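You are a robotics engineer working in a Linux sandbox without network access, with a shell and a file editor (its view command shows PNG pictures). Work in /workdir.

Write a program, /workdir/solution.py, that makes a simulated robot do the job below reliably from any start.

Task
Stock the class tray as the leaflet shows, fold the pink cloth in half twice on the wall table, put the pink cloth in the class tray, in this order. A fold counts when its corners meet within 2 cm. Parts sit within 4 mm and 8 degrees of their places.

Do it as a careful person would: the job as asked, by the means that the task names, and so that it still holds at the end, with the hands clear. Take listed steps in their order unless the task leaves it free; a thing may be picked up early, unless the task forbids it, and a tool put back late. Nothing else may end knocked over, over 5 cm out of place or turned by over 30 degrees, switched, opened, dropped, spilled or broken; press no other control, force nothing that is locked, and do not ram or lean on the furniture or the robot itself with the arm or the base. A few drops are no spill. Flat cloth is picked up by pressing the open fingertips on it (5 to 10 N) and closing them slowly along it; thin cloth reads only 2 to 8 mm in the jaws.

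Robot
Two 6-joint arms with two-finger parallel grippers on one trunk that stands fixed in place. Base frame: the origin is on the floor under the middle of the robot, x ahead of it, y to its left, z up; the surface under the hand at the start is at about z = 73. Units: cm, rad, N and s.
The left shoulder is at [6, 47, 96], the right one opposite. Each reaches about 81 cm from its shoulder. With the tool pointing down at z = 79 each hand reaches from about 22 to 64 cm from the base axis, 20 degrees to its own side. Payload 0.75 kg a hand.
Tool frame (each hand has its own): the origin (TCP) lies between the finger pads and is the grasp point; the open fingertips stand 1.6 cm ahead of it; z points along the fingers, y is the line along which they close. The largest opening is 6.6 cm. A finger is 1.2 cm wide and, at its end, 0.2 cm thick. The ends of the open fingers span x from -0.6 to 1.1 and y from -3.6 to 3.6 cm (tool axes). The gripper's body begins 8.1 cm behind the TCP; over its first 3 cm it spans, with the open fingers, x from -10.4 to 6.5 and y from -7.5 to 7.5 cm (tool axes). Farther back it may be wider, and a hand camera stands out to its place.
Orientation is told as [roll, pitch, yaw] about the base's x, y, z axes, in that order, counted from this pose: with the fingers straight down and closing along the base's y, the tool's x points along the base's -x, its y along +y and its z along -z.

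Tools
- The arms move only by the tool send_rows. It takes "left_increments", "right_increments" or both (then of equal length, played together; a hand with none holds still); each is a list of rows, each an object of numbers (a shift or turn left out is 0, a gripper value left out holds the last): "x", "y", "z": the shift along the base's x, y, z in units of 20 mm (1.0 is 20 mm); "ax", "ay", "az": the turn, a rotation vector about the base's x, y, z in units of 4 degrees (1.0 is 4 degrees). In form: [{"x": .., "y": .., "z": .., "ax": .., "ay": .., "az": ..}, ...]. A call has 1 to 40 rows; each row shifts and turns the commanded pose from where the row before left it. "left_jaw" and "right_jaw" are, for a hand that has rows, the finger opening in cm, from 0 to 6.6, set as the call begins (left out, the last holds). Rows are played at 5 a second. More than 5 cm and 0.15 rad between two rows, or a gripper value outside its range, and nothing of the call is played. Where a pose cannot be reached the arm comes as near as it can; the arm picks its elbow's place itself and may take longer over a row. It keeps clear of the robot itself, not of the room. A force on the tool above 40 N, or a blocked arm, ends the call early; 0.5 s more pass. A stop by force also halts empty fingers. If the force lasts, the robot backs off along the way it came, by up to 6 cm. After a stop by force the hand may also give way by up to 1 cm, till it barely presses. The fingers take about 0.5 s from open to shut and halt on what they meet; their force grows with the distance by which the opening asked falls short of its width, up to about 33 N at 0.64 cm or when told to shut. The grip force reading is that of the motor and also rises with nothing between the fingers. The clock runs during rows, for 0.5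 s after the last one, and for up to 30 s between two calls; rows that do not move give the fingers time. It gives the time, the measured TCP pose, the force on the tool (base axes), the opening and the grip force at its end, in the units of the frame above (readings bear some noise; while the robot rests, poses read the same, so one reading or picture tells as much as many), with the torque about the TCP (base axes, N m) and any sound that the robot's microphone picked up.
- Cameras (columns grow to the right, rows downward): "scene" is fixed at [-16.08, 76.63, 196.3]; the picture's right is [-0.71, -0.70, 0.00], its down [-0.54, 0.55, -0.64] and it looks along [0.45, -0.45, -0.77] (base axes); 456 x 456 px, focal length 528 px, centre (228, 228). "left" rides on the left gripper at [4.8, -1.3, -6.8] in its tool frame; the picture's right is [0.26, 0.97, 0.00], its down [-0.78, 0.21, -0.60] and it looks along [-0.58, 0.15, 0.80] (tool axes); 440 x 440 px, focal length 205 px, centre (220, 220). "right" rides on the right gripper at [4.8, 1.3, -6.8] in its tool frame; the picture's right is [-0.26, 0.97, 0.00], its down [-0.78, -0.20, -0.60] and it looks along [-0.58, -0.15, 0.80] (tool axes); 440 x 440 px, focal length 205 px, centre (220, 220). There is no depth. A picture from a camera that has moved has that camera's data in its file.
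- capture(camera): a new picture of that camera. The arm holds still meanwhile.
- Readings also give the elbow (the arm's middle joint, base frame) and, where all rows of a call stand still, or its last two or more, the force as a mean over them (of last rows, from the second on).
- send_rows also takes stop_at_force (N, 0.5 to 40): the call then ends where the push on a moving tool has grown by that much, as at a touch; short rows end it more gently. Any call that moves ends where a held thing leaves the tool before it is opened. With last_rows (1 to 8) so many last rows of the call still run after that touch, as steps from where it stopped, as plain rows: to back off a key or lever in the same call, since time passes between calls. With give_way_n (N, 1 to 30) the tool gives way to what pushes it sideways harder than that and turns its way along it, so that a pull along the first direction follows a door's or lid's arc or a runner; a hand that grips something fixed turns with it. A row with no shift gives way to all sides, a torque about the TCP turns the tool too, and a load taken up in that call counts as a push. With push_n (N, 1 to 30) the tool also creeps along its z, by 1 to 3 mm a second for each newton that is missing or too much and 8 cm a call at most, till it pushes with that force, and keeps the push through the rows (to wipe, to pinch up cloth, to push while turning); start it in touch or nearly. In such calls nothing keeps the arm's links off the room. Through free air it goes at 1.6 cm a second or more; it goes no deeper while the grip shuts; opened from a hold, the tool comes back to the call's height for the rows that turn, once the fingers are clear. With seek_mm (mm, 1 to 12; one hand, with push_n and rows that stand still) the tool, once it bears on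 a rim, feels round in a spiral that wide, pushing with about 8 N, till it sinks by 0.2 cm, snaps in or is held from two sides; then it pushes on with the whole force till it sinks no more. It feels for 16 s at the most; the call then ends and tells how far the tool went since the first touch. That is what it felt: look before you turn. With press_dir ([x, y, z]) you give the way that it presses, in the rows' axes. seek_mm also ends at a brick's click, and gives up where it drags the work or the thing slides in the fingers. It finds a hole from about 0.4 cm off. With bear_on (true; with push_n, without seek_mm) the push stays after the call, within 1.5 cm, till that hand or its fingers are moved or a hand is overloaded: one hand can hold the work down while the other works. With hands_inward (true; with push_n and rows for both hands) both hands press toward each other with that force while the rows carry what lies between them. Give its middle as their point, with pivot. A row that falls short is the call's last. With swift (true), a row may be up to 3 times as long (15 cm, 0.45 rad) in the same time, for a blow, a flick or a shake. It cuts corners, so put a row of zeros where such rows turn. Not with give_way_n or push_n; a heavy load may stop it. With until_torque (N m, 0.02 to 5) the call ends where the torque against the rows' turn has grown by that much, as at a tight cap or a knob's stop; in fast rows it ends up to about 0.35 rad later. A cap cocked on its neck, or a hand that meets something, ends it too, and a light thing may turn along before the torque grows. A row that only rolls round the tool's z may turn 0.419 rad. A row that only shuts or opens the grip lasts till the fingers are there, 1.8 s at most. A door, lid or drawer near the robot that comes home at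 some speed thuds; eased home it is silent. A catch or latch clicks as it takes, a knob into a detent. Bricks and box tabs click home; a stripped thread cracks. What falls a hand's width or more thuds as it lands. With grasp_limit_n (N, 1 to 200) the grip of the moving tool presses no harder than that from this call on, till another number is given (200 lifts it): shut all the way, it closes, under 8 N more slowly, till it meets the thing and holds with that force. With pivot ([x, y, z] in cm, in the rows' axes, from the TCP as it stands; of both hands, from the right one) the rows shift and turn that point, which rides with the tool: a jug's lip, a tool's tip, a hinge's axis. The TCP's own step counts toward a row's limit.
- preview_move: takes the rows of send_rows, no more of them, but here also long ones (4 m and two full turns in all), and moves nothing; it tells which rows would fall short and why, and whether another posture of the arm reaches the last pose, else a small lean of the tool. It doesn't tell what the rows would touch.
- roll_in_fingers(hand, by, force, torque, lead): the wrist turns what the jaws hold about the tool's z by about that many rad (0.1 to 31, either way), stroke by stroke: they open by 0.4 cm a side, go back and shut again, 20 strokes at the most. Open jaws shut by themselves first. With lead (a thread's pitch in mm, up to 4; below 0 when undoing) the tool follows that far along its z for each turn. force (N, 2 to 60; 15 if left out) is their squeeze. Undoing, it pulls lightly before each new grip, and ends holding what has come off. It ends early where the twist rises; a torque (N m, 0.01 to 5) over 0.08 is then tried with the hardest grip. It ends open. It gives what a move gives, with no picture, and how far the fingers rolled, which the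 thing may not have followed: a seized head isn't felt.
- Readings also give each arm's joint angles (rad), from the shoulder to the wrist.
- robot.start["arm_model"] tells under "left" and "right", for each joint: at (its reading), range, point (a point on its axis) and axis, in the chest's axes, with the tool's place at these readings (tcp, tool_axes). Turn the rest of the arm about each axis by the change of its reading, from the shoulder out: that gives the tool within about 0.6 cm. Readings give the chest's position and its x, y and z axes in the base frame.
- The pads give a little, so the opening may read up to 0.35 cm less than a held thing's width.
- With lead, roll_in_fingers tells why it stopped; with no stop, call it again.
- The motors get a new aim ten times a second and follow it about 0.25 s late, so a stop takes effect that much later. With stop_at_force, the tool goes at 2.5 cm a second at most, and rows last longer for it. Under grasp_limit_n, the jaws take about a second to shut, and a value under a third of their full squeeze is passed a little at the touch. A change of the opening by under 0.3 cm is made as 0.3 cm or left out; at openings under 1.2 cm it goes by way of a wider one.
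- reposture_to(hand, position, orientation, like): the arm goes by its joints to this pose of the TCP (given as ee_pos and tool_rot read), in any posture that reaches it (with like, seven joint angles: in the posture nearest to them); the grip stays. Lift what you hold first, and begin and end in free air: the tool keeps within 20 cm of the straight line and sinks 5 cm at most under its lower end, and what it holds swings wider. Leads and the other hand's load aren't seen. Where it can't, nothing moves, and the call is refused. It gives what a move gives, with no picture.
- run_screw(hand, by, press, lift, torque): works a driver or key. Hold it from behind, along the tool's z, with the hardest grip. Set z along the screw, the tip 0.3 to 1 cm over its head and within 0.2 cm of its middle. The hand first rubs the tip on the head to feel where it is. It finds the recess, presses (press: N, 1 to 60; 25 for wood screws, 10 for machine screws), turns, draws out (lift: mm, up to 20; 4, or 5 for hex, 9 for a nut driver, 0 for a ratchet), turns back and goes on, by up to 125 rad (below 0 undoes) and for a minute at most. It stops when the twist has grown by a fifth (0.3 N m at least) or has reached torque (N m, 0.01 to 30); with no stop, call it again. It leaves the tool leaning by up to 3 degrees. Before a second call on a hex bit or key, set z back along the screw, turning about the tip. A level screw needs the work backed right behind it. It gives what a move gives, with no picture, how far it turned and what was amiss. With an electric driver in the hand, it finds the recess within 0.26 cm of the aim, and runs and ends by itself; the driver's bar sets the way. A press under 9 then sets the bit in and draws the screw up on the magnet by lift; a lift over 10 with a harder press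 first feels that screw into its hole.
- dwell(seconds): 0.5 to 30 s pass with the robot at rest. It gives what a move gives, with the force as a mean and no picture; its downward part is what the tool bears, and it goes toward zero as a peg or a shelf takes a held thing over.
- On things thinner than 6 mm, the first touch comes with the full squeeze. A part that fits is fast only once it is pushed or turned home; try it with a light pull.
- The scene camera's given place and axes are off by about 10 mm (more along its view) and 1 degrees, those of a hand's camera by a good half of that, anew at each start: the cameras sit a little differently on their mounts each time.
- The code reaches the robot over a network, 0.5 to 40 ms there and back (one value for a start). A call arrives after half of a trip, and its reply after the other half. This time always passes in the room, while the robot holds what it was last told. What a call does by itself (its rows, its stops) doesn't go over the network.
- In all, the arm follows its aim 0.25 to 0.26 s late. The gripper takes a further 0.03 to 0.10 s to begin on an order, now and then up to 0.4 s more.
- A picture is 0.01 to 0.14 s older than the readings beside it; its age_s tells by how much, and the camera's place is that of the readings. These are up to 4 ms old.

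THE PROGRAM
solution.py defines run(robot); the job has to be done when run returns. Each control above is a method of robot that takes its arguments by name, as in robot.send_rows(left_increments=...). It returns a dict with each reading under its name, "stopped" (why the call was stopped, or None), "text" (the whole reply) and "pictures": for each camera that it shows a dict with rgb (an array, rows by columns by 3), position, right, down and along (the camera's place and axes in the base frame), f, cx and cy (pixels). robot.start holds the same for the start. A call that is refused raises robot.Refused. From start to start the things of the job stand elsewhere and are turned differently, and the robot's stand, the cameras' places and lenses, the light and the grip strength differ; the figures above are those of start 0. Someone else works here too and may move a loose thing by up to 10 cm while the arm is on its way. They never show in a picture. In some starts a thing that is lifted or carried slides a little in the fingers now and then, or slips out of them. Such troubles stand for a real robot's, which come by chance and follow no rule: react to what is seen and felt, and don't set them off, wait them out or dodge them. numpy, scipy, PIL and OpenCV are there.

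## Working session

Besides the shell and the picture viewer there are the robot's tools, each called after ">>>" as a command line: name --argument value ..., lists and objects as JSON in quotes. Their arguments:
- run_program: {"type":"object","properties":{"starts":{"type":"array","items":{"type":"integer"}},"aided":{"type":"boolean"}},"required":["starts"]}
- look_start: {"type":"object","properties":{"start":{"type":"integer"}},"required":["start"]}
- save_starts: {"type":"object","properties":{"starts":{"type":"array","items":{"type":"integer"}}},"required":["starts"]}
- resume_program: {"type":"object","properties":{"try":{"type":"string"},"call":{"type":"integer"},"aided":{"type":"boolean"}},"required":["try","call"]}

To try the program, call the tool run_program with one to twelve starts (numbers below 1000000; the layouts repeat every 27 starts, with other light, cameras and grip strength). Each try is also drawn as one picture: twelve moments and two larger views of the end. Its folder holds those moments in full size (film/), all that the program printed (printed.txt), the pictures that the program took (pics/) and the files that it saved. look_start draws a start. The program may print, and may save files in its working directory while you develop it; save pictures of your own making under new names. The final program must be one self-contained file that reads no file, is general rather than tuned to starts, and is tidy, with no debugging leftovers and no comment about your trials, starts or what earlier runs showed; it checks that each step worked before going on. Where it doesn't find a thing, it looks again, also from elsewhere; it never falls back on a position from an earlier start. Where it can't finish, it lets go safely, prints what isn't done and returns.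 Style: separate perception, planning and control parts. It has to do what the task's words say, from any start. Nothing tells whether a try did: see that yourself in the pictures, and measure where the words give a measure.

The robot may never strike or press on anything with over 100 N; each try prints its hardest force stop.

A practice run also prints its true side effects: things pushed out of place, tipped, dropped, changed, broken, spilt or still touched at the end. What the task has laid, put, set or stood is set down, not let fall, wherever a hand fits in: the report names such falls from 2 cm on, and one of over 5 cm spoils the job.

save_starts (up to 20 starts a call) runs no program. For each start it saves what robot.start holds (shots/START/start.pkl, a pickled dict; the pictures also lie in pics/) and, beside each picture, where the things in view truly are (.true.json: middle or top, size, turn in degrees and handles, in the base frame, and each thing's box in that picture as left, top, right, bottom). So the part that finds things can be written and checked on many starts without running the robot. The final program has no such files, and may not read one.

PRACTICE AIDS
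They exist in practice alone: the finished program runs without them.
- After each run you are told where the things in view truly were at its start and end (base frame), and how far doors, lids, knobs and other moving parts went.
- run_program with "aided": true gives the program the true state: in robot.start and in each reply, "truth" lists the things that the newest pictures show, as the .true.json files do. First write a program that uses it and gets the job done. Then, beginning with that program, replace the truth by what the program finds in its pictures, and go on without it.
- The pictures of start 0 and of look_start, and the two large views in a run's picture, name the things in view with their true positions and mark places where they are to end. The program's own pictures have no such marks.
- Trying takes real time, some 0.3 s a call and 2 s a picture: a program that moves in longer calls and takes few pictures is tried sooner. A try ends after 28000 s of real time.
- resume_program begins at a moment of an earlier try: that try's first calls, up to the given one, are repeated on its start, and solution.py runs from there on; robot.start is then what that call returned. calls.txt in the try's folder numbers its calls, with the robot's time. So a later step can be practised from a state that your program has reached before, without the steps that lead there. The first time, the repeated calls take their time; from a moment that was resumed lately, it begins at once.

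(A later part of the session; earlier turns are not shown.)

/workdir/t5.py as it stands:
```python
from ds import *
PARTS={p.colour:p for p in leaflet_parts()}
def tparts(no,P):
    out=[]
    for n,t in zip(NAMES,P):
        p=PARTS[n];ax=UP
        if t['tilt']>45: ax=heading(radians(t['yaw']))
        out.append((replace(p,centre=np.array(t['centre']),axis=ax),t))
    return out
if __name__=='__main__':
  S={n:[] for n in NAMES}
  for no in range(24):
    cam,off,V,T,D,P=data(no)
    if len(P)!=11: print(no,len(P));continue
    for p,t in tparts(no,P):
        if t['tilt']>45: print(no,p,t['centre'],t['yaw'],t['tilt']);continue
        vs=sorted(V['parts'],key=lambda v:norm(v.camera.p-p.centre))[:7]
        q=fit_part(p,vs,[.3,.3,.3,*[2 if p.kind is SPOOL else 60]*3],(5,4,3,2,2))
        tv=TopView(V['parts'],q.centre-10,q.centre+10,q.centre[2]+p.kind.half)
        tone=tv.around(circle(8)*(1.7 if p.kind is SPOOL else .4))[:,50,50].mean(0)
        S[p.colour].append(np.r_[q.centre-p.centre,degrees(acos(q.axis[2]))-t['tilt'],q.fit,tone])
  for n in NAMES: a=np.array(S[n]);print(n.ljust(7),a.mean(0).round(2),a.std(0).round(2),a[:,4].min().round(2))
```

```bash
cd /workdir && cat src/q_stock.py exp/dbg.py exp/s1.py
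```

```text
# ======================================================================================
# The job: stocking the tray
# ======================================================================================

class Stocker:
    """Brings the parts to the tray; the left hand passes them to the right one by way of the cloth."""

    def __init__(self, station):
        self.station, self.room = station, station.room
        self.left, self.right = station.arms
        self.last_seen = None

    def stock(self, part):
        self.last_seen, troubles = None, []
        for _ in range(14):
            if part.colour not in self.room.parts:
                self.station.look_for(part, self.last_seen)
            try:
                if self.advance(self.room.parts[part.colour]):
                    return
            except Trouble as trouble:
                say('TROUBLE', G['r'].n, part, trouble)  #D
                troubles.append(str(trouble))
                self.room.parts.pop(part.colour, None)
                self.station.let_go()
                if len(troubles) > 5:
                    break
        raise Trouble(troubles[-1] if troubles else f"the {part} could not be stood up")

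    def advance(self, part):
        """Take the part one step nearer to its place; true once it sits there."""
        room, self.last_seen = self.room, part.centre
        if room.is_seated(part):
            room.stocked.append(room.parts.pop(part.colour))
            return True
        if part.upright:
            grasp = plan_carry(self.right.kinematics, room, part, [(0, room.seated(part))], release_heights(part))
            if grasp.pose:
                held = self.pick(self.right, part, grasp)
                return held is not None and self.insert(held)
        goals = self.relay(part)
        arm, grasp = min(((arm, plan_carry(arm.kinematics, room, part, goals)) for arm in self.station.arms),
                         key=lambda choice: choice[1].cost)
        if grasp.pose is None:
            raise Trouble(f"no hand can get at the {part}")
        held = self.pick(arm, part, grasp)
        if held:
            self.put_down(arm, goals)
        return False

    def relay(self, part):
        return relay_goals(part, relay_spot(self.room, [arm.kinematics.shoulder for arm in self.station.arms], part))

    def sight(self, arm, part, radius):
        view = arm.look()
        seen = refit_part(part, view, radius)
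        dbg(arm, 'sight', seen or part)  #D
        if seen is None:
            raise Trouble(f"the {part} is not where it was")
        return seen if seen.upright else with_cap_found(seen, [view])

    def pick(self, arm, part, grasp):
        """Take a part and lift it a little; gives it in the tool's frame, or None if the grasp needs new thought."""
        say('pick', arm.side, part, part.centre, part.axis, desc(grasp))  #D
        self.station.travel(arm, grasp.pose, jaw=6.6)
        seen = self.sight(arm, part, 3.0)
        if norm(seen.centre - part.centre) > 1.2 or seen.axis @ part.axis < 0.95:
            self.room.parts[part.colour] = seen
            return None
        arm.move(grasp.pose.shifted(seen.centre - part.centre + 3.0 * UP), step=2.0, jaw=grasp.opening)
        seen = self.sight(arm, seen, 1.5)
        pose = grasp.pose.turned(np.cross(part.axis, seen.axis) * (not part.upright), part.centre).shifted(seen.centre - part.centre)
        arm.move(pose, step=1.2)
        for _ in range(2):
            if norm(arm.pose(PAD) - pose(PAD)) > 0.17:
                arm.nudge(PAD, pose(PAD))
        say('  at', arm.pose.p - pose.p)  #D
        arm.jaws(0.0, 4)
        say('  width', arm.width, arm.reply[arm.side + '_gripper_force'])  #D
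        if not self.holds(arm, part):
            raise Trouble(f"the fingers missed the {part}")
        held = seen.moved(arm.pose.inverse())
        arm.load = replace(held, centre=held.centre * [1, 0, 1], axis=unit(held.axis * [1, 0, 1]))
        del self.room.parts[part.colour]
        arm.move(arm.pose.shifted(3 * UP), step=1.2)
        return arm.load

    @staticmethod
    def holds(arm, part):
        return abs(arm.width - 2 * part.kind.radius + 0.2) < 0.45

    def carry(self, arm, pose):
        try:
            self.station.travel(arm, pose, arm.load)
        finally:
            self.last_seen = arm.pose.p

    def feel(self, arm):
        """Look at the held part; gives the view."""
        if not self.holds(arm, arm.load):
            raise Trouble(f"the {arm.load} slipped out of the fingers")
        view = arm.look()
        found = refit_held(arm.load, view)
        dbg(arm, 'held', found.moved(view.tool), norm(found.centre - arm.load.centre), found.centre)  #D
        if found.fit > 0.35:
            arm.load = found
        return view

    def put_down(self, arm, goals):
        """Set the held part on the cloth without pressing on it, for the cloth would cling to it."""
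        for _ in range(3):
            release = plan_release(arm.kinematics, self.room, arm.load, goals)
            if release.pose is None:
                raise Trouble(f"the {arm.load} cannot be set down as it is held")
            goal = arm.load.moved(release.pose)
            self.carry(arm, release.pose)
            arm.move(release.pose.shifted(2.5 * UP), step=2.0)
            self.feel(arm)
            pose = min(holding_poses(arm.load, goal), key=lambda pose: pose.gap(release.pose)[1])
            if pose.gap(release.pose)[1] < 0.15:
                break
        arm.move(pose.shifted(0.9 * UP), step=1.0)
        middle = arm.load.centre
        for _ in range(3):
            above = (arm.pose(middle) - goal.centre)[2]
            if above > 0.35:
                arm.nudge(middle, arm.pose(middle) - (above - 0.2) * UP)
        say('  down', arm.pose.p - pose.p, arm.force)  #D
        self.room.parts[goal.colour] = replace(goal, centre=arm.pose(middle) - (arm.pose(middle) - goal.centre) * UP)
        self.station.release(arm, release.opening)

    def survey_tray(self, arm, reaches):
        """Look at the held part and at the tray behind it; false if the tray is not where it was."""
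        view = self.feel(arm)
        tray = fit_tray(self.room.tray, view.without([*self.room.things(), arm.load.moved(view.tool)]), reaches)
        if tray.fit > 0.4:
            self.room.tray = tray
        dbgtray(arm, tray)  #D
        return tray.fit > 0.4

    def insert(self, held):
        """Bring the held part into its place; true if it is seen to sit there."""
        arm, room = self.right, self.room
        release = Move()
        for _ in range(4):
            planned, release = release, plan_release(arm.kinematics, room, arm.load, [(0, room.seated(held))], release_heights(held))
            say('insert', held, desc(release))  #D
            if release.pose is None:
                self.put_down(arm, self.relay(held))
                return False
            if planned.pose and norm(planned.pose.p - release.pose.p) < 3 and planned.pose.gap(release.pose)[1] < 0.2:
                break
            self.carry(arm, release.pose)
            if not self.survey_tray(arm, (20, 14, 10, 8, 6, 4, 3, 2, 2)):
                self.station.look_for_tray(arm.load)
                release = Move()
        if not self.enter(arm):
            self.put_down(arm, self.relay(held))
            return False
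        last = max((release.pose(arm.load.foot) - room.seated(held).foot)[2], 0.25)
        self.lower(arm, held.place[2] + last)
        self.station.release(arm, release.opening)
        view = arm.look()
        tray = fit_tray(room.tray, view.without([*room.things(), room.seated(held)]), (12, 8, 6, 4, 3, 2, 2))
        room.tray = tray if tray.fit > 0.4 else room.tray
        seen = fit_part(room.seated(held), [view], [8, 8, 8, 40, 40, 40], (4, 3, 2, 2))
        dbg(arm, 'seated', seen, room.tray.pose.local(seen.foot) - held.place, part_quality(seen, [view]));dbgtray(arm, tray)  #D
        if part_quality(seen, [view]) < 0.15 or not room.is_seated(seen):
            raise Trouble(f"the {held} did not go home")
        room.stocked.append(held)
        return True

    def enter(self, arm):
        """Line the held part up with its ring, socket or peg and start it into it; each try aims a little anew."""
        room, part = self.room, arm.load
        level, depth = MOUTHS[part.kind]
        mouth = np.array([*part.place[:2], level])
        for radial in (-0.03, -0.03, -0.15, 0.1, -0.25, 0.2, -0.03, -0.03):
            for _ in range(4):
                tray, now = room.tray.pose, arm.load.moved(arm.pose)
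                miss, lean = tray.local(now.foot) - mouth, np.cross(now.axis, tray.R[:, 2])
                say('  miss', miss, 'lean', degrees(norm(lean)), 'tray', room.tray.fit)  #D
                if norm(miss[:2]) < 0.22 and 0.35 < miss[2] < 1.3 and norm(lean) < 0.045:
                    break
                hover = tray(mouth + 0.85 * UP)
                if norm(miss) > 2.0 or norm(lean) > 0.035:
                    pose = arm.pose.turned(lean, now.foot).shifted(hover - now.foot)
                    arm.move(*([arm.pose.shifted((0.8 - miss[2]) * UP)] if miss[2] < 0.4 else []), pose.shifted(0.7 * UP), pose, step=1.5)
                else:
                    arm.nudge(arm.load.foot, *([now.foot + (0.6 - miss[2]) * UP] if miss[2] < 0.2 else []), hover)
                self.survey_tray(arm, (10, 6, 4, 3, 2, 2))
            tray, foot = room.tray.pose, arm.load.foot
            aim = tray(mouth) + radial * unit((tray(mouth) - arm.kinematics.shoulder) * [1, 1, 0])
            first = max(tray.local(arm.pose(foot))[2] - level - 0.45, 0.25)
            arm.nudge(foot, *[aim + height * tray.R[:, 2] for height in (first, first, 0, -0.4, -0.7, -depth)], free=False)
            miss = tray.local(arm.pose(foot)) - mouth
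            say('  PECK', part.kind.name, radial, miss, 'IN' if miss[2] < -0.5 else 'blocked', arm.force)  #D
            if miss[2] < -0.5:
                return True
        return False

    def lower(self, arm, level):
        """Slide the part down its hole or peg until its foot is at this level of the tray."""
        tray, start, foot = self.room.tray.pose, arm.pose, arm.load.foot
        top = tray.local(start(foot))[2]
        for _ in range(6):
            height = tray.local(arm.pose(foot))[2]
            if height < level + 0.3:
                return
            arm.move(start.shifted((max(level, height - 2.0) - top) * tray.R[:, 2]), step=0.7)
            say('  lower', tray.local(arm.pose(foot)) - [*arm.load.place[:2], level], arm.force)  #D
            if tray.local(arm.pose(foot))[2] > height - 0.1:
                return


import pickle,os,time
np.set_printoptions(precision=2,suppress=True,linewidth=170)
OUT=open('out.txt','w');G={}
def say(*a): print(*[f'{x:.2f}' if isinstance(x,float) else x for x in a],file=OUT,flush=True)
class Rec:
    def __init__(s,robot): s.r=robot; s.start=robot.start; s.Refused=robot.Refused; s.truth=robot.start.get('truth'); s.n=0; G['r']=s; s.t=0
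    def __getattr__(s,name):
        def call(**k):
            r=getattr(s.r,name)(**k); s.n+=1
            if name=='capture': s.truth=r.get('truth')
            else:
                s.t=r.get('t',s.t)
                if r.get('stopped'): say('STOP',s.n,r['stopped'][:200])
            return r
        return call
_look=Arm.look
def look(s):
    G['v']=v=_look(s);G['im']=None;return v
Arm.look=look
def canvas():
    if G.get('im') is None: G['im']=cv2.resize(np.clip(G['v'].rgb,0,255).astype(np.uint8)[...,::-1],None,fx=2,fy=2,interpolation=cv2.INTER_CUBIC)
    return G['im']
def dots(pts,col):
    v=G['v'];u=v.project(pts);im=canvas()
    for p in u[v.sees(u)]: cv2.circle(im,tuple(np.round((p*2+.5)*4).astype(int).tolist()),5,col,-1,cv2.LINE_AA,2)
    cv2.imwrite(f"d{G['r'].n:04d}.jpg",im[::-1,::-1],[cv2.IMWRITE_JPEG_QUALITY,92])
def truth(name): return [t for t in G['r'].truth or [] if name in t['name']]
def dbg(arm,tag,part,*more):
    v=G['v'];G['part']=part
    pickle.dump(dict(rgb=v.rgb.astype(np.float16),cam=(v.camera.p,v.camera.R),tool=(v.tool.p,v.tool.R),free=v.free,f=v.f,part=part and (part.colour,part.centre,part.axis),tag=tag,truth=G['r'].truth),open(f"v{G['r'].n:04d}.pkl",'wb'))
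    if part is None: return dots(np.array([[0,0,300.]]),(0,0,0))
    dots(part_outline(part,v.camera.p)[0],(0,255,0))
    t=G['t']=min(truth(part.kind.name),key=lambda t:norm(t['centre']-part.centre),default=None)
    say(' ',G['r'].n,tag,part.centre,f'fit {part.fit:.2f}',*more,*(('t-e',t['centre']-part.centre,t['tilt']) if t else ()))
def dbgtray(arm,tray):
    dots(tray.pose(tray.edges(tray.pose.local(G['v'].camera.p))[0]),(0,0,255))
    T=[t for t in truth('class tray') if 'centre' in t]
    if T and G.get('t'):
        P=Pose([*T[0]['centre'][:2],73],rot_z(radians(T[0]['yaw']+90)))
        say('    REL',G['part'].kind.name,P.local(G['t']['centre'])-tray.pose.local(G['part'].centre),T[0]['centre'][:2],T[0]['yaw'],f'{tray.fit:.2f}')
def desc(m):
    if m.pose is None: return 'NONE'
    z=m.pose.R[:,2];return f"cost {m.cost:.1f} lean {degrees(acos(-z[2])):.0f} az {degrees(bearing(z)):.0f} open {m.opening:.1f}"
def run(robot):
    robot=Rec(robot);t0=time.time()
    try: go(robot)
    except Exception:
        import traceback;say(traceback.format_exc()[-700:])
    say('end',robot.n,robot.t,time.time()-t0,time.process_time())
def go(robot):
    st=Station(robot);st.get_to_know_room();r=st.room
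    say('room',robot.n,r.low,r.tray and r.tray.fit,len(r.parts),np.degrees(st.left.offsets),np.degrees(st.right.offsets))
    S=Stocker(st);P=leaflet_parts()
    for p in P:
        try: S.stock(p);say('DONE',p,robot.n,robot.t,[t.get('corners') for t in truth('cloth')])
        except Trouble as t: say('FAILED',p,t)
```

```bash
cd /workdir && cat src/d_parts.py
```

```text
# ======================================================================================
# Perception: spools, tubes and pots
# ======================================================================================

@dataclass(frozen=True)
class Kind:
    """A round thing: sections (radius, from, to) along its axis, and circles drawn on its faces."""
    name: str
    sections: tuple
    circles: tuple = ()

    @property
    def radius(self):
        return self.sections[-1][0]

    @property
    def half(self):
        return self.sections[-1][2]


SPOOL = Kind("spool", ((2.28, -0.9, 0.9),), (1.105, 0.47))
TUBE = Kind("tube", ((0.78, -3.4, 2.0), (0.885, 2.0, 3.4)))
POT = Kind("pot", ((1.25, -2.1, 0.85), (1.35, 0.85, 2.1)))


@dataclass(eq=False)
class Part:
    """`tone` is brightness against the table, redness and blueness; `place` is the foot's in the tray."""
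    colour: str
    kind: Kind
    tone: tuple
    place: tuple
    centre: np.ndarray = None
    axis: np.ndarray = None
    fit: float = 0.0

    def __str__(self):
        return f"{self.colour} {self.kind.name}"

    @property
    def foot(self):
        return self.centre - self.kind.half * self.axis

    @property
    def upright(self):
        return self.axis[2] > 0.8

    def solids(self):
        return [Cylinder(self.centre, self.axis, *section) for section in self.kind.sections]

    def hull(self, margin=0.0):
        rim = (self.kind.radius + margin) * circle(12)[:, :2] @ across(self.axis)
        return np.vstack([self.centre + rim + end * (self.kind.half + margin) * self.axis for end in (-1, 0, 1)])

    def moved(self, pose):
        return replace(self, centre=pose(self.centre), axis=pose.R @ self.axis)


def leaflet_parts():
    """The parts in the leaflet's order; places are (toward the rack, left, up) from the tray's middle."""
    return [Part("purple", POT, (-0.15, 0.44, 0.73), (14.03, 2.19, 0.5)),
            Part("brown", POT, (-0.5, 0.35, -0.26), (14.03, -2.19, 0.5)),
            Part("green", SPOOL, (-0.45, -0.64, -0.46), (13.54, 7.8, 0.5)),
            Part("white", SPOOL, (0.45, 0.02, 0.02), (13.54, -7.8, 0.5)),
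            Part("red", SPOOL, (-0.45, 1.09, 0.13), (13.54, 7.8, 2.3)),
            Part("yellow", SPOOL, (0.0, 0.17, -1.18), (13.54, -7.8, 2.3)),
            Part("grey", SPOOL, (0.05, 0.0, 0.07), (13.54, 7.8, 4.1)),
            Part("black", TUBE, (-1.0, 0.0, 0.07), (8.26, 6.9, 0.5)),
            Part("orange", TUBE, (-0.1, 0.53, -0.75), (8.26, 2.3, 0.5)),
            Part("cream", TUBE, (0.4, 0.05, -0.13), (8.26, -2.3, 0.5)),
            Part("pink", TUBE, (0.3, 0.46, 0.26), (8.26, -6.9, 0.5))]


def tones(rgb):
    logs = np.log(rgb + np.float32(6))
    return np.stack([logs.mean(-1), *chroma(rgb)], -1)


class TopView:
    """Views merged on one level as if seen from above; only what lies on that level comes out sharp."""

    CELL = 0.2

    def __init__(self, views, low, high, z):
        xs, ys = (np.arange(a, b, self.CELL) for a, b in zip(low[:2], high[:2]))
        self.points = np.stack([*np.meshgrid(xs, ys, indexing="ij"), np.full((len(xs), len(ys)), z)], -1)
        layers = []
        for view in views:
            pixels, distance = view.project(self.points), norm(self.points - view.camera.p, axis=2)
            seen = view.sees(pixels) & (distance < 55) & (view.camera.p[2] - z > 0.35 * distance)
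            layers.append(np.where(seen[..., None], tones(view.sample(pixels)), np.float32(np.inf)))
        layers = np.array(layers)
        self.count = np.isfinite(layers[..., 0]).sum(0)
        rough = self.median(layers)
        for layer in layers:
            seen = np.isfinite(layer[..., 0])
            if seen.sum() > 100:
                layer[..., 0] -= np.median(layer[seen, 0] - rough[seen, 0])
        self.tones = self.median(layers)
        self.tones[..., 0] -= np.median(self.tones[self.count > 0, 0]) if self.count.any() else 0

    def median(self, layers):
        ordered, count = np.sort(layers, 0), np.maximum(self.count, 1)[None, ..., None]
        both = np.take_along_axis(ordered, (count - 1) // 2, 0) + np.take_along_axis(ordered, count // 2, 0)
        return np.where(self.count[..., None] > 0, both[0] / 2, np.float32(0))

    def around(self, offsets):
        """The tones at these offsets from every cell."""
        rows, columns = self.count.shape
        padded = np.pad(self.tones, ((25, 25), (25, 25), (0, 0)), "edge")
        return np.array([padded[i:i + rows, j:j + columns] for i, j in np.round(offsets[:, :2] / self.CELL).astype(int) + 25])

    def patches(self, inner, outer):
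        """How much each cell looks like the middle of an even patch that stands out, and the patch's tone."""
        inside, weights = self.around(inner), np.float32([1, 1.5, 1.5])
        tone = inside.mean(0)
        uneven = (abs(inside - tone) @ weights).mean(0)
        contrast = np.sqrt(np.minimum(abs(self.around(outer) - tone) @ weights, 0.8)).mean(0)
        return np.where(self.count > 0, contrast - 0.8 * np.sqrt(uneven), -9), tone


def part_outline(part, eye):
    """Edge points seen from the eye: tangents, directions out of the part, and how they move if its body swells."""
    axis, sides = part.axis, across(part.axis)
    height = (eye - part.centre) @ axis
    away = eye - part.centre - height * axis
    spokes = circle(24)[:, :2] @ sides
    edges = []
    for radius, low, high in part.kind.sections:
        clear = radius < part.kind.radius
        for level, facing in ((low, -1), (high, 1)):
            if abs(level) == part.kind.half:
                open_face = (height - level) * facing > 0
                rim = spokes if open_face else spokes[spokes @ away > 1.2 * radius]
                outward = rim if open_face else np.tile(facing * axis, (len(rim), 1))
                edges += [(part.centre + level * axis + r * rim, np.cross(axis, rim), outward, clear * rim)
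                          for r in (radius, *part.kind.circles[:2 * int(open_face)])]
        if norm(away) > 1.5 * radius:
            levels = np.arange(low + 0.25, high - 0.1, 0.35)[:, None] * axis
            for turn in np.array([1, -1]) * acos(radius / norm(away)):
                side = np.tile(rot(axis * turn) @ unit(away), (len(levels), 1))
                edges.append((part.centre + levels + radius * side, np.tile(axis, (len(levels), 1)), side, clear * side))
    return [np.vstack(column) for column in zip(*edges)]


def part_edges(part, swell, view, reach):
    """How far each edge point is from the nearest edge in the picture, and how it moves with the part."""
    points, tangents, outward, swelling = part_outline(part, view.camera.p)
    points = points + swell * swelling
    pixels, normals = view.normals(points, tangents, outward)
    seen = view.sees(pixels)
    if seen.sum() < 8:
        return np.zeros((0, 7)), np.zeros(0), np.zeros(0)
    points, pixels, normals, swelling = points[seen], pixels[seen], normals[seen], swelling[seen]
    profiles = view.profiles(pixels, normals, reach)
    steepness = norm(rises(profiles), axis=2) / (profiles.mean((1, 2))[:, None] + 30)
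    misses, strength = peaks(steepness, reach)
    slopes = view.slopes(points, normals)
    return (np.c_[slopes, np.cross(points - part.centre, slopes), (slopes * swelling).sum(1)], misses,
            np.clip((strength - 0.03) / 0.08, 0, 1))


def fit_part(part, views, stiffness, reaches=(4, 3, 2, 2)):
    """The part moved onto its edges; `stiffness` holds it back in x, y, z and in turning about them.

    The clear body of a tube or pot looks thinner or thicker with the light, so its width is fitted too.
    """
    start, total = part, np.zeros(7)
    for reach in reaches:
        slopes, misses, weights = (np.concatenate(c) for c in zip(*[part_edges(part, total[6], v, reach) for v in views]))
        if len(misses) < 12:
            return replace(start, fit=0.0)
        step = robust_step(slopes, misses, weights / len(views), reach / 4, [*stiffness, 12 * reach], -total)
        total += step
        part = replace(start, centre=start.centre + total[:3], axis=rot(total[3:6]) @ start.axis)
    return replace(part, fit=np.mean(weights * np.exp(-0.5 * ((misses - slopes @ step) / 0.8) ** 2)))


def freedom(part):
    """How stiffly a resting part is held to its guess while it is fitted."""
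    if not part.upright:
        return [0.5, 0.5, 3, 20, 20, 1]
    return [0.5, 0.5, 3] + [10 if part.kind is SPOOL else 60] * 3


def likeness(tone, part, shade=0.0, spread=0.25):
    """How like the part's a tone is, from 0 to 1; strong colours may come out paler or deeper."""
    hue = np.array(part.tone[1:])
    miss = tone[..., 1:] - hue
    along = miss @ unit(hue)
    squares = (np.maximum((miss ** 2).sum(-1) - along ** 2, 0) / (0.05 + 0.05 * norm(hue)) ** 2
               + (along / (0.05 + 0.2 * norm(hue))) ** 2 + ((tone[..., 0] - part.tone[0] + shade) / spread) ** 2)
    return np.exp(-squares / 8)


def surface_likeness(part, views):
    """How well the surfaces that face the cameras have the part's colour."""
    kind, values = part.kind, []
    for view in views:
        toward = unit(view.camera.p - part.centre)
        facing = toward @ part.axis
        face = part.centre + np.sign(facing) * kind.half * part.axis
        spokes = circle(8)[:, :2] @ across(part.axis)
        side = (part.centre + 0.9 * kind.radius * unit(toward - facing * part.axis)
                + np.linspace(-0.8, 0.8, 8)[:, None] * kind.half * part.axis)
        level, spread = tones(np.median(view.rgb[::8, ::8][view.free[::8, ::8] > 0], 0))[0], 0.45
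        if kind is SPOOL and abs(facing) > 0.4:
            level, spread = np.median(tones(view.sample(view.project(face + 0.85 * spokes)))[:, 0]) - 0.45, 0.12
        for points, shade, shown in ((face + (1.7 if kind is SPOOL else 0.45 * kind.radius) * spokes, 0, abs(facing) > 0.4),
                                     (side, 0.3, abs(facing) < (0.4 if kind is SPOOL else 0.8))):
            pixels = view.project(points)
            if shown:
                values += list(likeness(tones(view.sample(pixels)) - [level, 0, 0], part, shade, spread)[view.sees(pixels)])
    return np.mean(values) if values else 0.0


def likely_places(views, kind, low, high, floors, lying=True):
    """Maps of how well a part of this kind fits, standing and lying: (top view, axis, scores, tones)."""
    radius, maps = kind.radius, []
    for floor in floors:
        top = TopView(views, low, high, floor + 2 * kind.half)
        if kind is SPOOL:
            scores, tone = top.patches(1.7 * circle(12), (radius + 0.5) * circle(16))
            label = top.around(0.85 * circle(8))[..., 0]
            scores += np.clip(label.mean(0) - 2 * label.std(0) - top.tones[..., 0], -0.2, 0.3)
            tone[..., 0] -= label.mean(0) - 0.45
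        else:
            scores, tone = top.patches(np.vstack([(radius - 0.4) * circle(8), np.zeros(3)]), (radius + 0.4) * circle(12))
        maps.append((top.points - kind.half * UP, UP, scores, tone))
    if lying and kind is not SPOOL:
        top = TopView(views, low, high, np.mean(floors) + radius)
        spine = np.linspace(-1, 1, 5) * (kind.half - 0.6)
        inner = np.array([(s, t * (radius - 0.5), 0) for s in spine for t in (-1, 1)])
        outer = np.array([(s, t * (radius + 0.6), 0) for s in spine[::2] for t in (-1, 1)]
                         + [(s * (kind.half + 0.8), t * 0.4, 0) for s in (-1, 1) for t in (-1, 1)])
        for angle in np.arange(12) * pi / 12:
            maps.append((top.points, heading(angle), *top.patches(inner @ rot_z(angle).T, outer @ rot_z(angle).T)))
    return maps


def guesses(part, maps, count=2):
    """The most likely standing and the most likely lying poses of a part."""
    found = {True: [], False: []}
    for points, axis, scores, tone in maps:
        lying = axis[2] < 0.5
        scores = scores * likeness(tone, part, 0.2 * lying, 0.15 if part.kind is SPOOL else 0.3)
        cells = np.argwhere((scores == cv2.dilate(scores, np.ones((9, 9)))) & (scores > 0.05))
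        found[lying] += [replace(part, centre=points[i, j], axis=axis, fit=scores[i, j]) for i, j in cells]
    chosen = []
    for group in found.values():
        kept = []
        for guess in sorted(group, key=lambda g: -g.fit):
            if len(kept) < count and all(norm(guess.centre - other.centre) > 1.5 for other in kept):
                kept.append(guess)
        chosen += kept
    return chosen


def nearest_views(views, point, count=6):
    seeing = [view for view in views if view.sees(view.project(point + circle(4))).sum() > 2]
    return sorted(seeing, key=lambda view: norm(view.camera.p - point))[:count]


def part_quality(part, views):
    return part.fit * surface_likeness(part, views)


def find_part(part, maps, views):
    """The pose of a part that the views bear out best, or None."""
    best, best_score = None, 0.35
    for guess in guesses(part, maps):
        near = nearest_views(views, guess.centre)
        if near:
            reach = max(4, round(0.4 * near[0].f / norm(near[0].camera.p - guess.centre)))
            found = fit_part(guess, near, freedom(guess), (reach, 4, 3, 2, 2))
            score = 0.5 * guess.fit + part_quality(found, near)
            if score > best_score:
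                best, best_score = found, score
    return best if best is None or best.upright else with_cap_found(best, nearest_views(views, best.centre, 3))


def refit_part(part, view, radius):
    """A part that should lie within the radius of where it is thought to be, fitted anew in one view."""
    floor = part.centre[2] - (part.kind.half if part.upright else part.kind.radius)
    maps = [m for m in likely_places([view], part.kind, part.centre - radius, part.centre + radius, [floor], not part.upright)
            if m[1] @ part.axis > 0.95 or m[1] @ part.axis < -0.95]
    starts = [part] + [replace(part, centre=guess.centre) for guess in guesses(part, maps)]
    scale = view.f / norm(view.camera.p - part.centre)
    reaches = [max(2, round(reach * scale)) for reach in (0.5, 0.35, 0.25, 0.15, 0, 0)]
    fits = [fit_part(start, [view], freedom(part), reaches) for start in starts]
    fits = [fit for fit in fits if fit.fit > 0.35 and abs(fit.centre[2] - part.centre[2]) < 0.8]
    best = max(fits, key=lambda fit: part_quality(fit, [view]), default=None)
    return best if best and part_quality(best, [view]) > 0.2 else None


def refit_held(held, view):
    """A part between the fingers, fitted anew; both are in the tool's frame. It may have slid or turned."""
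    inner = copy(view)
    inner.camera = view.tool.inverse() @ view.camera
    best = fit_part(held, [inner], [5, 5, 5, 60, 60, 60], (3, 2, 2))
    if best.fit < max(0.55, held.fit - 0.12):
        starts = [held.moved(Pose([0, 0, 0]).turned([0, turn, 0], PAD).shifted(slide * held.axis))
                  for turn in (-0.3, -0.15, 0, 0.15, 0.3) for slide in (0, -0.5, -1.0)]
        slid = max((fit_part(start, [inner], [1.5, 5, 1.5, 40, 10, 40], (6, 4, 3, 2, 2)) for start in starts),
                   key=lambda part: part.fit)
        if slid.fit > best.fit + 0.1:
            return slid
    return best


def with_cap_found(part, views):
    """A lying part, turned end for end if its wider end is then better matched."""
    ends = [fit_part(replace(part, axis=way * part.axis), views, freedom(part), (3, 2, 2)) for way in (1, -1)]
    return max(ends, key=lambda end: end.fit)
```

```bash
cd /workdir && cat src/c_cloth.py src/e_room.py; cat t10.py
```

```text
# ======================================================================================
# Perception: the cloth, and the arms' joint offsets from its edges
# ======================================================================================

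CLOTH_Z = TABLE_Z + 0.12


def cloth_mask(view, least=1500):
    red, blue = chroma(view.rgb)
    pink = (red > 0.28) & (red < 1.15) & (blue > 0.02) & (blue < red * 0.85) & (view.rgb[..., 0] > 55)
    mask = cv2.morphologyEx(pink.astype(np.uint8), cv2.MORPH_OPEN, np.ones((3, 3)))
    _, labels, stats, _ = cv2.connectedComponentsWithStats(mask)
    return (mask & (stats[:, cv2.CC_STAT_AREA] >= least)[labels]).astype(np.uint8)


def cloth_outline(view):
    """Pixels on the cloth's outline, with the outward normals."""
    pixels, normals = [np.zeros((0, 2))], [np.zeros((0, 2))]
    for contour in cv2.findContours(cloth_mask(view), cv2.RETR_EXTERNAL, cv2.CHAIN_APPROX_NONE)[0]:
        line = contour[:, 0].astype(float)
        along = unit(np.roll(line, -5, 0) - np.roll(line, 5, 0))
        pixels.append(line[::4])
        normals.append((along[:, ::-1] * [-1, 1])[::4])
    pixels, normals = np.vstack(pixels), np.vstack(normals)
    seen = view.sees(pixels) & view.sees(pixels + 4 * normals)
    pixels, normals = pixels[seen], normals[seen]
    if not len(pixels):
        return pixels, normals
    profiles = view.profiles(pixels, normals, 3)
    offsets, strength = peaks(rises(profiles[..., 1] - profiles[..., 0]))
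    clean = (strength > 5) & (profiles[:, -1].mean(1) > 0.4 * profiles[:, 0].mean(1))
    return (pixels + normals * offsets[:, None])[clean], normals[clean]


def table_gains(views):
    """Colour gains that make the table top round the cloth neutral."""
    colours = []
    for view in views:
        pixels, normals = cloth_outline(view)
        colours.append(view.sample(pixels + 5 * normals))
    colours = np.vstack(colours)
    return 1 / np.median(colours / colours.mean(1, keepdims=True), 0)


def find_offsets(camera, views):
    """The joint offsets that make the open cloth's four edges agree in all views, and its corners."""
    outlines = [cloth_outline(view) for view in views]
    points = [view.on_level(pixels, CLOTH_Z) for view, (pixels, _) in zip(views, outlines)]
    tangents = [unit(view.on_level(pixels + normals[:, ::-1] * [-1, 1], CLOTH_Z) - p)
                for view, (pixels, normals), p in zip(views, outlines, points)]
    facing = np.concatenate([np.arctan2(t[:, 0], -t[:, 1]) for t in tangents])
    if len(facing) < 200:
        raise Trouble("the cloth is not in sight")
    yaw = np.angle(np.exp(4j * facing).sum()) / 4
    sides = np.round((facing - yaw) / (pi / 2)).astype(int) % 4
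    usable = np.cos(4 * (facing - yaw)) > 0.3
    if min(np.bincount(sides[usable], minlength=4)) < 10:
        raise Trouble("an edge of the cloth is not in sight")
    points = np.vstack(points)
    middle = np.median(points, 0)
    ranges = np.concatenate([norm(v.on_level(o[0], CLOTH_Z) - v.camera.p, axis=1) for v, o in zip(views, outlines)])
    angles = yaw + np.arange(4) * pi / 2
    spans = [np.median((points[usable & (sides == k)] - middle) @ heading(angles[k])) for k in range(4)]

    def misses(x):
        for view in views:
            camera.place(view, x[:6])
        flat = np.vstack([view.on_level(pixels, CLOTH_Z) for view, (pixels, _) in zip(views, outlines)]) - middle
        across = flat[:, 0] * np.cos(x[6:10])[sides] + flat[:, 1] * np.sin(x[6:10])[sides] - x[10:][sides]
        return (across * views[0].f / ranges)[usable]

    x = np.r_[np.zeros(6), angles, spans]
    stiffness = np.r_[200, 60, 60, 60, 60, 20, np.full(4, 1.0), np.full(4, 0.01)]
    start = x.copy()
    for scale in (12, 6, 3, 1.5, 0.8, 0.8):
        now = misses(x)
        slopes = np.stack([(misses(x + 1e-4 * e) - now) / 1e-4 for e in np.eye(14)], 1)
        x += robust_step(slopes, -now, np.ones(len(now)), scale, stiffness, start - x)
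    spread = np.median(abs(misses(x)))
    lines = np.c_[np.cos(x[6:10]), np.sin(x[6:10])]
    corners = [np.r_[np.linalg.solve(lines[[k - 1, k]], x[10:][[k - 1, k]]), 0] + middle for k in range(4)]
    return x[:6], np.array(corners), spread


def waist_offsets(shoulders, corners):
    """The turn of each arm about its waist that makes both see the cloth in the same place."""
    swing = [np.cross(UP, c - shoulder)[:, :2].ravel() for shoulder, c in zip(shoulders, corners)]
    apart = (corners[1] - corners[0])[:, :2].ravel()
    return np.linalg.lstsq(np.c_[swing[0], -swing[1]], apart, rcond=None)[0]


def edge_points(views):
    """Points on the cloth's outline on the table, with their outward directions."""
    points, facing = [], []
    for view in views:
        pixels, normals = cloth_outline(view)
        flat = view.on_level(pixels, CLOTH_Z)
        along = unit(view.on_level(pixels + normals[:, ::-1] * [-1, 1], CLOTH_Z) - flat)
        points.append(flat)
        facing.append(np.cross(UP, along))
    return np.vstack(points), np.vstack(facing)


def find_cloth(views, yaw):
    """The corners of the cloth as it lies, anticlockwise from the near right one of a cloth turned by `yaw`."""
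    points, facing = edge_points(views)
    if len(points) < 30:
        return None
    angles = np.arctan2(facing[:, 1], facing[:, 0])
    yaw += np.angle(np.exp(4j * (angles - yaw)).sum()) / 4
    middle = np.median(points, 0)
    lines = []
    for k in (2, 3, 0, 1):
        normal = heading(yaw + k * pi / 2)
        along = np.cross(UP, normal)
        side = points[facing @ normal > 0.87] - middle
        if len(side) < 6:
            return None
        level = np.median(side @ normal)
        shift, slope = robust_step(np.c_[np.ones(len(side)), side @ along], side @ normal - level,
                                   np.ones(len(side)), 0.15, [0.01, 3.0], np.zeros(2))
        lines.append(np.r_[(normal - slope * along)[:2], level + shift])
    lines = np.array(lines)
    return np.array([middle + np.r_[np.linalg.solve(lines[[k, (k + 1) % 4], :2], lines[[k, (k + 1) % 4], 2]), 0]
                     for k in range(4)])


# ======================================================================================
# Perception: table, board, leaflet and tray
# ======================================================================================

TABLE_DEPTH, TABLE_WIDTH = 47.5, 100.0
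BOARD_TOP, LEAFLET_WIDTH = 0.6, 42.0


def find_table(views):
    """The near right and far left corners of the table top, from its front, back and left edges."""
    top = TopView(views, (18, 8), (90, 76), TABLE_Z)
    steps = [abs(np.gradient(top.tones, axis=axis)).sum(2) * (cv2.erode(top.count.astype(np.uint8), None) > 0)
             for axis in (0, 1)]
    depth = round(TABLE_DEPTH / top.CELL)
    lines = np.sqrt(np.percentile(steps[0][:, :170], 35, axis=1))
    front = np.argmax(lines[:-depth] + lines[depth:])
    left = 130 + np.argmax(np.percentile(steps[1][front:front + depth, 130:], 15, axis=0))
    corner = top.points[front, left]
    return corner - [0, TABLE_WIDTH, 0], corner + [TABLE_DEPTH, 0, 0]


def find_rectangle(top, mask, size, yaws):
    """The pose of a rectangle that covers most of the mask, and the share of it that does."""
    best = (0.0, None)
    half = int(hypot(*size) / 2 / top.CELL) + 1
    cells = np.stack(np.meshgrid(*[np.arange(-half, half + 1) * top.CELL] * 2, indexing="ij"), -1)
    for yaw in yaws:
        kernel = (abs(cells @ rot_z(yaw)[:2, :2]) < np.array(size) / 2).all(2).astype(np.float32)
        cover = cv2.filter2D(mask.astype(np.float32), -1, kernel / kernel.sum(), borderType=cv2.BORDER_CONSTANT)
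        if cover.max() > best[0]:
            middle = top.points[cover > cover.max() - 0.002].mean(0)
            best = (cover.max(), Pose([middle[0], middle[1], TABLE_Z], rot_z(yaw)))
    return best[::-1]


class Board:
    """The wooden board with four rings at one end."""

    SIZE = (31.0, 19.0)
    RINGS = np.array([(11.6, v, 0.0) for v in (-6.9, -2.3, 2.3, 6.9)])

    def __init__(self, pose):
        self.pose = pose

    def solids(self):
        length, width = np.array(self.SIZE) / 2
        return ([Box(self.pose, (-length, -width, -2), (length, width, BOARD_TOP))]
                + [Cylinder(ring, UP, 1.6, 0, 2.2) for ring in self.pose(self.RINGS)])


def find_board(views, low, high):
    top = TopView(views, low + [0, TABLE_WIDTH / 2, 0], high, TABLE_Z + BOARD_TOP)
    wood = (top.tones[..., 1] > 0.1) & (top.tones[..., 1] < 0.5) & (top.tones[..., 2] < -0.2)
    pose, cover = find_rectangle(top, wood, Board.SIZE, np.radians(np.arange(-20, 21, 1.5)))
    if cover < 0.5:
        return None
    ends = [pose, pose.turned(pi * UP)]
    holes = [np.concatenate([view.sample(view.project(end(Board.RINGS + 2.0 * UP))).mean(1) for view in views]) for end in ends]
    return Board(ends[np.argmin(np.median(holes, 1))])


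def find_leaflet(views, low, high):
    """A box round the leaning leaflet, from the line where its warm white sheet meets the table."""
    top = TopView(views, (high[0] - 22, low[1]), high, TABLE_Z)
    bright, red, blue = np.moveaxis(top.tones, -1, 0)
    paper = np.where((abs(red - 0.05) < 0.1) & (abs(blue) < 0.1) & (top.count > 0), bright + 3 * red, -9)
    foot = np.clip((np.roll(paper, -3, 0) - bright - 3 * np.clip(red, 0, 0.02)) / 0.2, 0, 1)
    foot[-20:] = 0
    pose, cover = find_rectangle(top, foot, (0.5, LEAFLET_WIDTH), np.radians(np.arange(-10, 10.1, 0.5)))
    if cover < 0.3:
        return None
    half = LEAFLET_WIDTH / 2 + 1.0
    return Box(Pose(pose.p, pose.R @ rot_y(radians(15))), (-0.4, -half, 0), (12, half, 32))


class Tray:
    """The class tray; its axes are: toward the rack, left, up."""

    LENGTH, WIDTH, FLOOR, RIM = 17.5, 11.45, 0.5, 2.05
    DIVIDER = (5.48, 6.11, 2.22)
    PEGS, PEG_RADIUS, PEG_TOP = np.array([(13.54, 7.8, 0.0), (13.54, -7.8, 0.0)]), 0.41, 6.8
    CUPS = ([(np.array([14.03, v, 0]), 1.33, 1.72, 1.83) for v in (2.19, -2.19)]
            + [(np.array([8.26, v, 0]), 0.82, 1.21, 2.76) for v in (6.9, 2.3, -2.3, -6.9)])
    BRIGHT, BLUE, WOOD = range(3)

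    def __init__(self, pose, fit=0.0):
        self.pose, self.fit = pose, fit

    def solids(self):
        u, v, pose = self.LENGTH, self.WIDTH, self.pose
        return ([Box(pose, (-u, -v, -2), (u, v, self.FLOOR)),
                 Box(pose, (self.DIVIDER[0], -v, 0), (self.DIVIDER[1], v, self.DIVIDER[2]))]
                + [Box(pose, (-u, side - 0.25, 0), (u, side + 0.25, self.RIM)) for side in (0.25 - v, v - 0.25)]
                + [Box(pose, (end - 0.25, -v, 0), (end + 0.25, v, self.RIM)) for end in (0.25 - u, u - 0.25)]
                + [Cylinder(pose(peg), pose.R[:, 2], self.PEG_RADIUS, 0, self.PEG_TOP) for peg in self.PEGS]
                + [Cylinder(pose(cup), pose.R[:, 2], outer, 0, top, inner) for cup, inner, outer, top in self.CUPS])

    def edges(self, eye):
        """Visible edge points in the tray's frame: tangents, and which measure rises toward which side."""
        edges = []

        def add(points, tangents, toward, facing, measure):
            shown = (unit(eye - points) * facing).sum(1) > 0.1
            edges.append([np.broadcast_to(c, points.shape)[shown] for c in (points, tangents, toward)]
                         + [np.full(shown.sum(), measure)])

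        def wall(normal, distance, half, top, outer):
            along = np.cross(UP, normal)
            line = distance * normal + np.arange(0.5 - half, half, 1.0)[:, None] * along
            add(line + top * UP, along, -normal, normal, self.BRIGHT)
            if outer:
                add(line + top * UP, along, -normal, -normal, self.BLUE)
                add(line, along, UP, normal, self.BLUE)
            else:
                add(line + self.FLOOR * UP, along, normal, normal, self.BRIGHT)

        for normal, distance, half in zip(circle(4), (self.LENGTH, self.WIDTH) * 2, (self.WIDTH, self.LENGTH) * 2):
            wall(normal, distance, half, self.RIM, True)
            wall(-normal, 0.5 - distance, half - 0.5, self.RIM, False)
        wall(heading(pi), -self.DIVIDER[0], self.WIDTH - 0.5, self.DIVIDER[2], False)
        wall(heading(0), self.DIVIDER[1], self.WIDTH - 0.5, self.DIVIDER[2], False)
        spokes = circle(24)
        for cup, inner, outer, top in self.CUPS:
            for radius, facing in ((outer, spokes), (inner, -spokes)):
                add(cup + radius * spokes + top * UP, np.cross(UP, spokes), -facing, facing, self.BRIGHT)
                if top < 2:
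                    add(cup + radius * spokes + self.FLOOR * UP, np.cross(UP, spokes), facing, facing, self.BRIGHT)
        for peg in self.PEGS:
            toward = unit((eye - peg) * [1, 1, 0])
            for side in (np.cross(UP, toward), np.cross(toward, UP)):
                add(peg + self.PEG_RADIUS * side + np.linspace(1, 6.2, 12)[:, None] * UP, UP, -side, toward, self.WOOD)
        points, tangents, toward, measures = (np.concatenate(column) for column in zip(*edges))
        sight = points[:, None] + unit(eye - points)[:, None] * (0.25 * 1.12 ** np.arange(36))[:, None]
        clear = np.min([solid.distance(sight) for solid in Tray(Pose([0, 0, 0])).solids()], (0, 2)) > -0.02
        return points[clear], tangents[clear], toward[clear], measures[clear]


def fit_tray(tray, view, reaches=(8, 6, 4, 3, 2, 2)):
    """The tray moved onto its edges in one view; it may tilt, which takes up the camera's own error."""
    bright = view.rgb.mean(2)
    level = cv2.GaussianBlur(bright, (0, 0), 3)
    blue = (view.rgb[..., 2] - view.rgb[..., 0]) / (level + 20)
    image = np.dstack([bright / (level + 10), blue, -blue])
    pose, total = tray.pose, np.zeros(6)
    for k, reach in enumerate(reaches):
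        if k % 3 == 0:
            local, tangents, toward, measures = tray.edges(pose.local(view.camera.p))
        points = pose(local)
        pixels, normals = view.normals(points, tangents @ pose.R.T, toward @ pose.R.T)
        seen = view.sees(pixels) & (view.camera.local(points)[:, 2] > 2)
        if seen.sum() < 60:
            return Tray(tray.pose)
        points, pixels, normals, measure = points[seen], pixels[seen], normals[seen], measures[seen]
        profiles = view.profiles(pixels, normals, reach, image)[np.arange(len(measure)), :, measure]
        misses, strength = peaks(rises(profiles), reach)
        weights = np.clip((strength - 0.02) / 0.08, 0, 1) * np.where((reach > 7) & (measure == Tray.BRIGHT), 0.1, 1)
        slopes = view.slopes(points, normals)
        slopes = np.c_[slopes, np.cross(points - tray.pose.p, slopes)]
        step = robust_step(slopes, misses, weights, max(0.4, reach / 4), [0.3, 0.3, 3, 60, 60, 5], -total)
        total += step
        pose = Pose(tray.pose.p + total[:3], rot(total[3:]) @ tray.pose.R)
    return Tray(pose, np.mean((abs(misses - slopes @ step) < 0.7) & (weights > 0.3)))


def find_tray(views, low, high):
    top = TopView(views, low, high - [0, 30, 0], TABLE_Z + 1.3)
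    blue = (top.tones[..., 1] < -0.3) & (top.tones[..., 2] > 0.05)
    pose, cover = find_rectangle(top, blue, (2 * Tray.LENGTH, 2 * Tray.WIDTH), np.radians(np.arange(-90, 90, 3)))
    if cover < 0.5:
        return None
    view = max(views, key=lambda v: v.sees(v.project(pose(14 * circle(24)))).sum())
    tray = max((fit_tray(Tray(end), view, (14, 10, 8, 6, 4, 3, 2, 2)) for end in (pose, pose.turned(pi * UP))),
               key=lambda t: t.fit)
    return tray if tray.fit > 0.3 else None


def flat_spots(views, corners):
    """Points well inside the open cloth, each with a measure of how creased the cloth is round it."""
    top = TopView(views, corners.min(0), corners.max(0), CLOTH_Z)
    bright = top.tones[..., 0]
    creases = abs(cv2.GaussianBlur(bright, (0, 0), 2) - cv2.GaussianBlur(bright, (0, 0), 8))
    creases = cv2.blur(creases, (25, 25))[::5, ::5].ravel()
    points = top.points[::5, ::5].reshape(-1, 3)
    inside = inset(points, corners) > 3.5
    return points[inside], creases[inside]


from t5 import *
import time
KL,KR=Kinematics('left'),Kinematics('right')
def desc(K,m):
    if m.pose is None or m.cost==np.inf: return 'NONE'
    z=m.pose.R[:,2];return f"{m.cost:.1f} lean{degrees(acos(-z[2])):.0f} az{degrees(bearing(z)):.0f} o{m.opening:.1f}"
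for no in (map(int,sys.argv[1:]) if sys.argv[1:] else range(24)):
    cam,off,V,T,D,P=data(no);views=V['parts']+V['cloth']
    g=lambda n,k:([t for d in D for t in d['truth'] if t['name']==n and k in t]+[{k:[0,0,0]}])[0]
    lo,hi=find_table(views);room=Room(lo,hi,find_board(views,lo,hi),find_leaflet(views,lo,hi))
    tt=g('class tray','centre');room.tray=Tray(Pose([*tt['centre'][:2],73],rot_z(radians(tt['yaw']+90))))
    M={k:likely_places(views,k,lo+[0,60,0],hi,(73,73.6)) for k in(SPOOL,TUBE,POT)}
    for p in leaflet_parts():
        f=find_part(p,M[p.kind],views)
        if f is None: print('lost',p);continue
        room.parts[p.colour]=f if f.upright else with_cap_found(f,nearest_views(views,f.centre,3))
    spot=np.array([max(39,np.array(g('pink cloth','corners')['corners'])[:,0].min()+4),0,73.15]);t0=time.time();line=[];worst=0
    for p in leaflet_parts():
        if p.colour not in room.parts: continue
        f=room.parts[p.colour];m=plan_carry(KL,room,f,relay_goals(f,spot))
        if m.cost>3: line.append(f"L {f.colour}{'' if f.upright else '(L)'} {f.centre[:2].round(0)} {desc(KL,m)}")
        f=relay_goals(f,spot)[0][1];room.parts[p.colour]=f
        m=plan_carry(KR,room,f,[(0,room.seated(f))],release_heights(f))
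        if m.cost<np.inf:
            r=plan_release(KR,room,f.moved(m.pose.inverse()),[(0,room.seated(f))],release_heights(f));h=(r.pose(f.moved(m.pose.inverse()).centre)-room.seated(f).centre)[2]
        if m.cost>4 or len(sys.argv)>1: line.append(f"R {f.colour} {desc(KR,m)}"+(f" -> {desc(KR,r)} h{h:.1f}" if m.cost<np.inf else ''))
        del room.parts[p.colour];room.stocked.append(p)
    print(no,f'{time.time()-t0:.0f}s',' | '.join(line))
```

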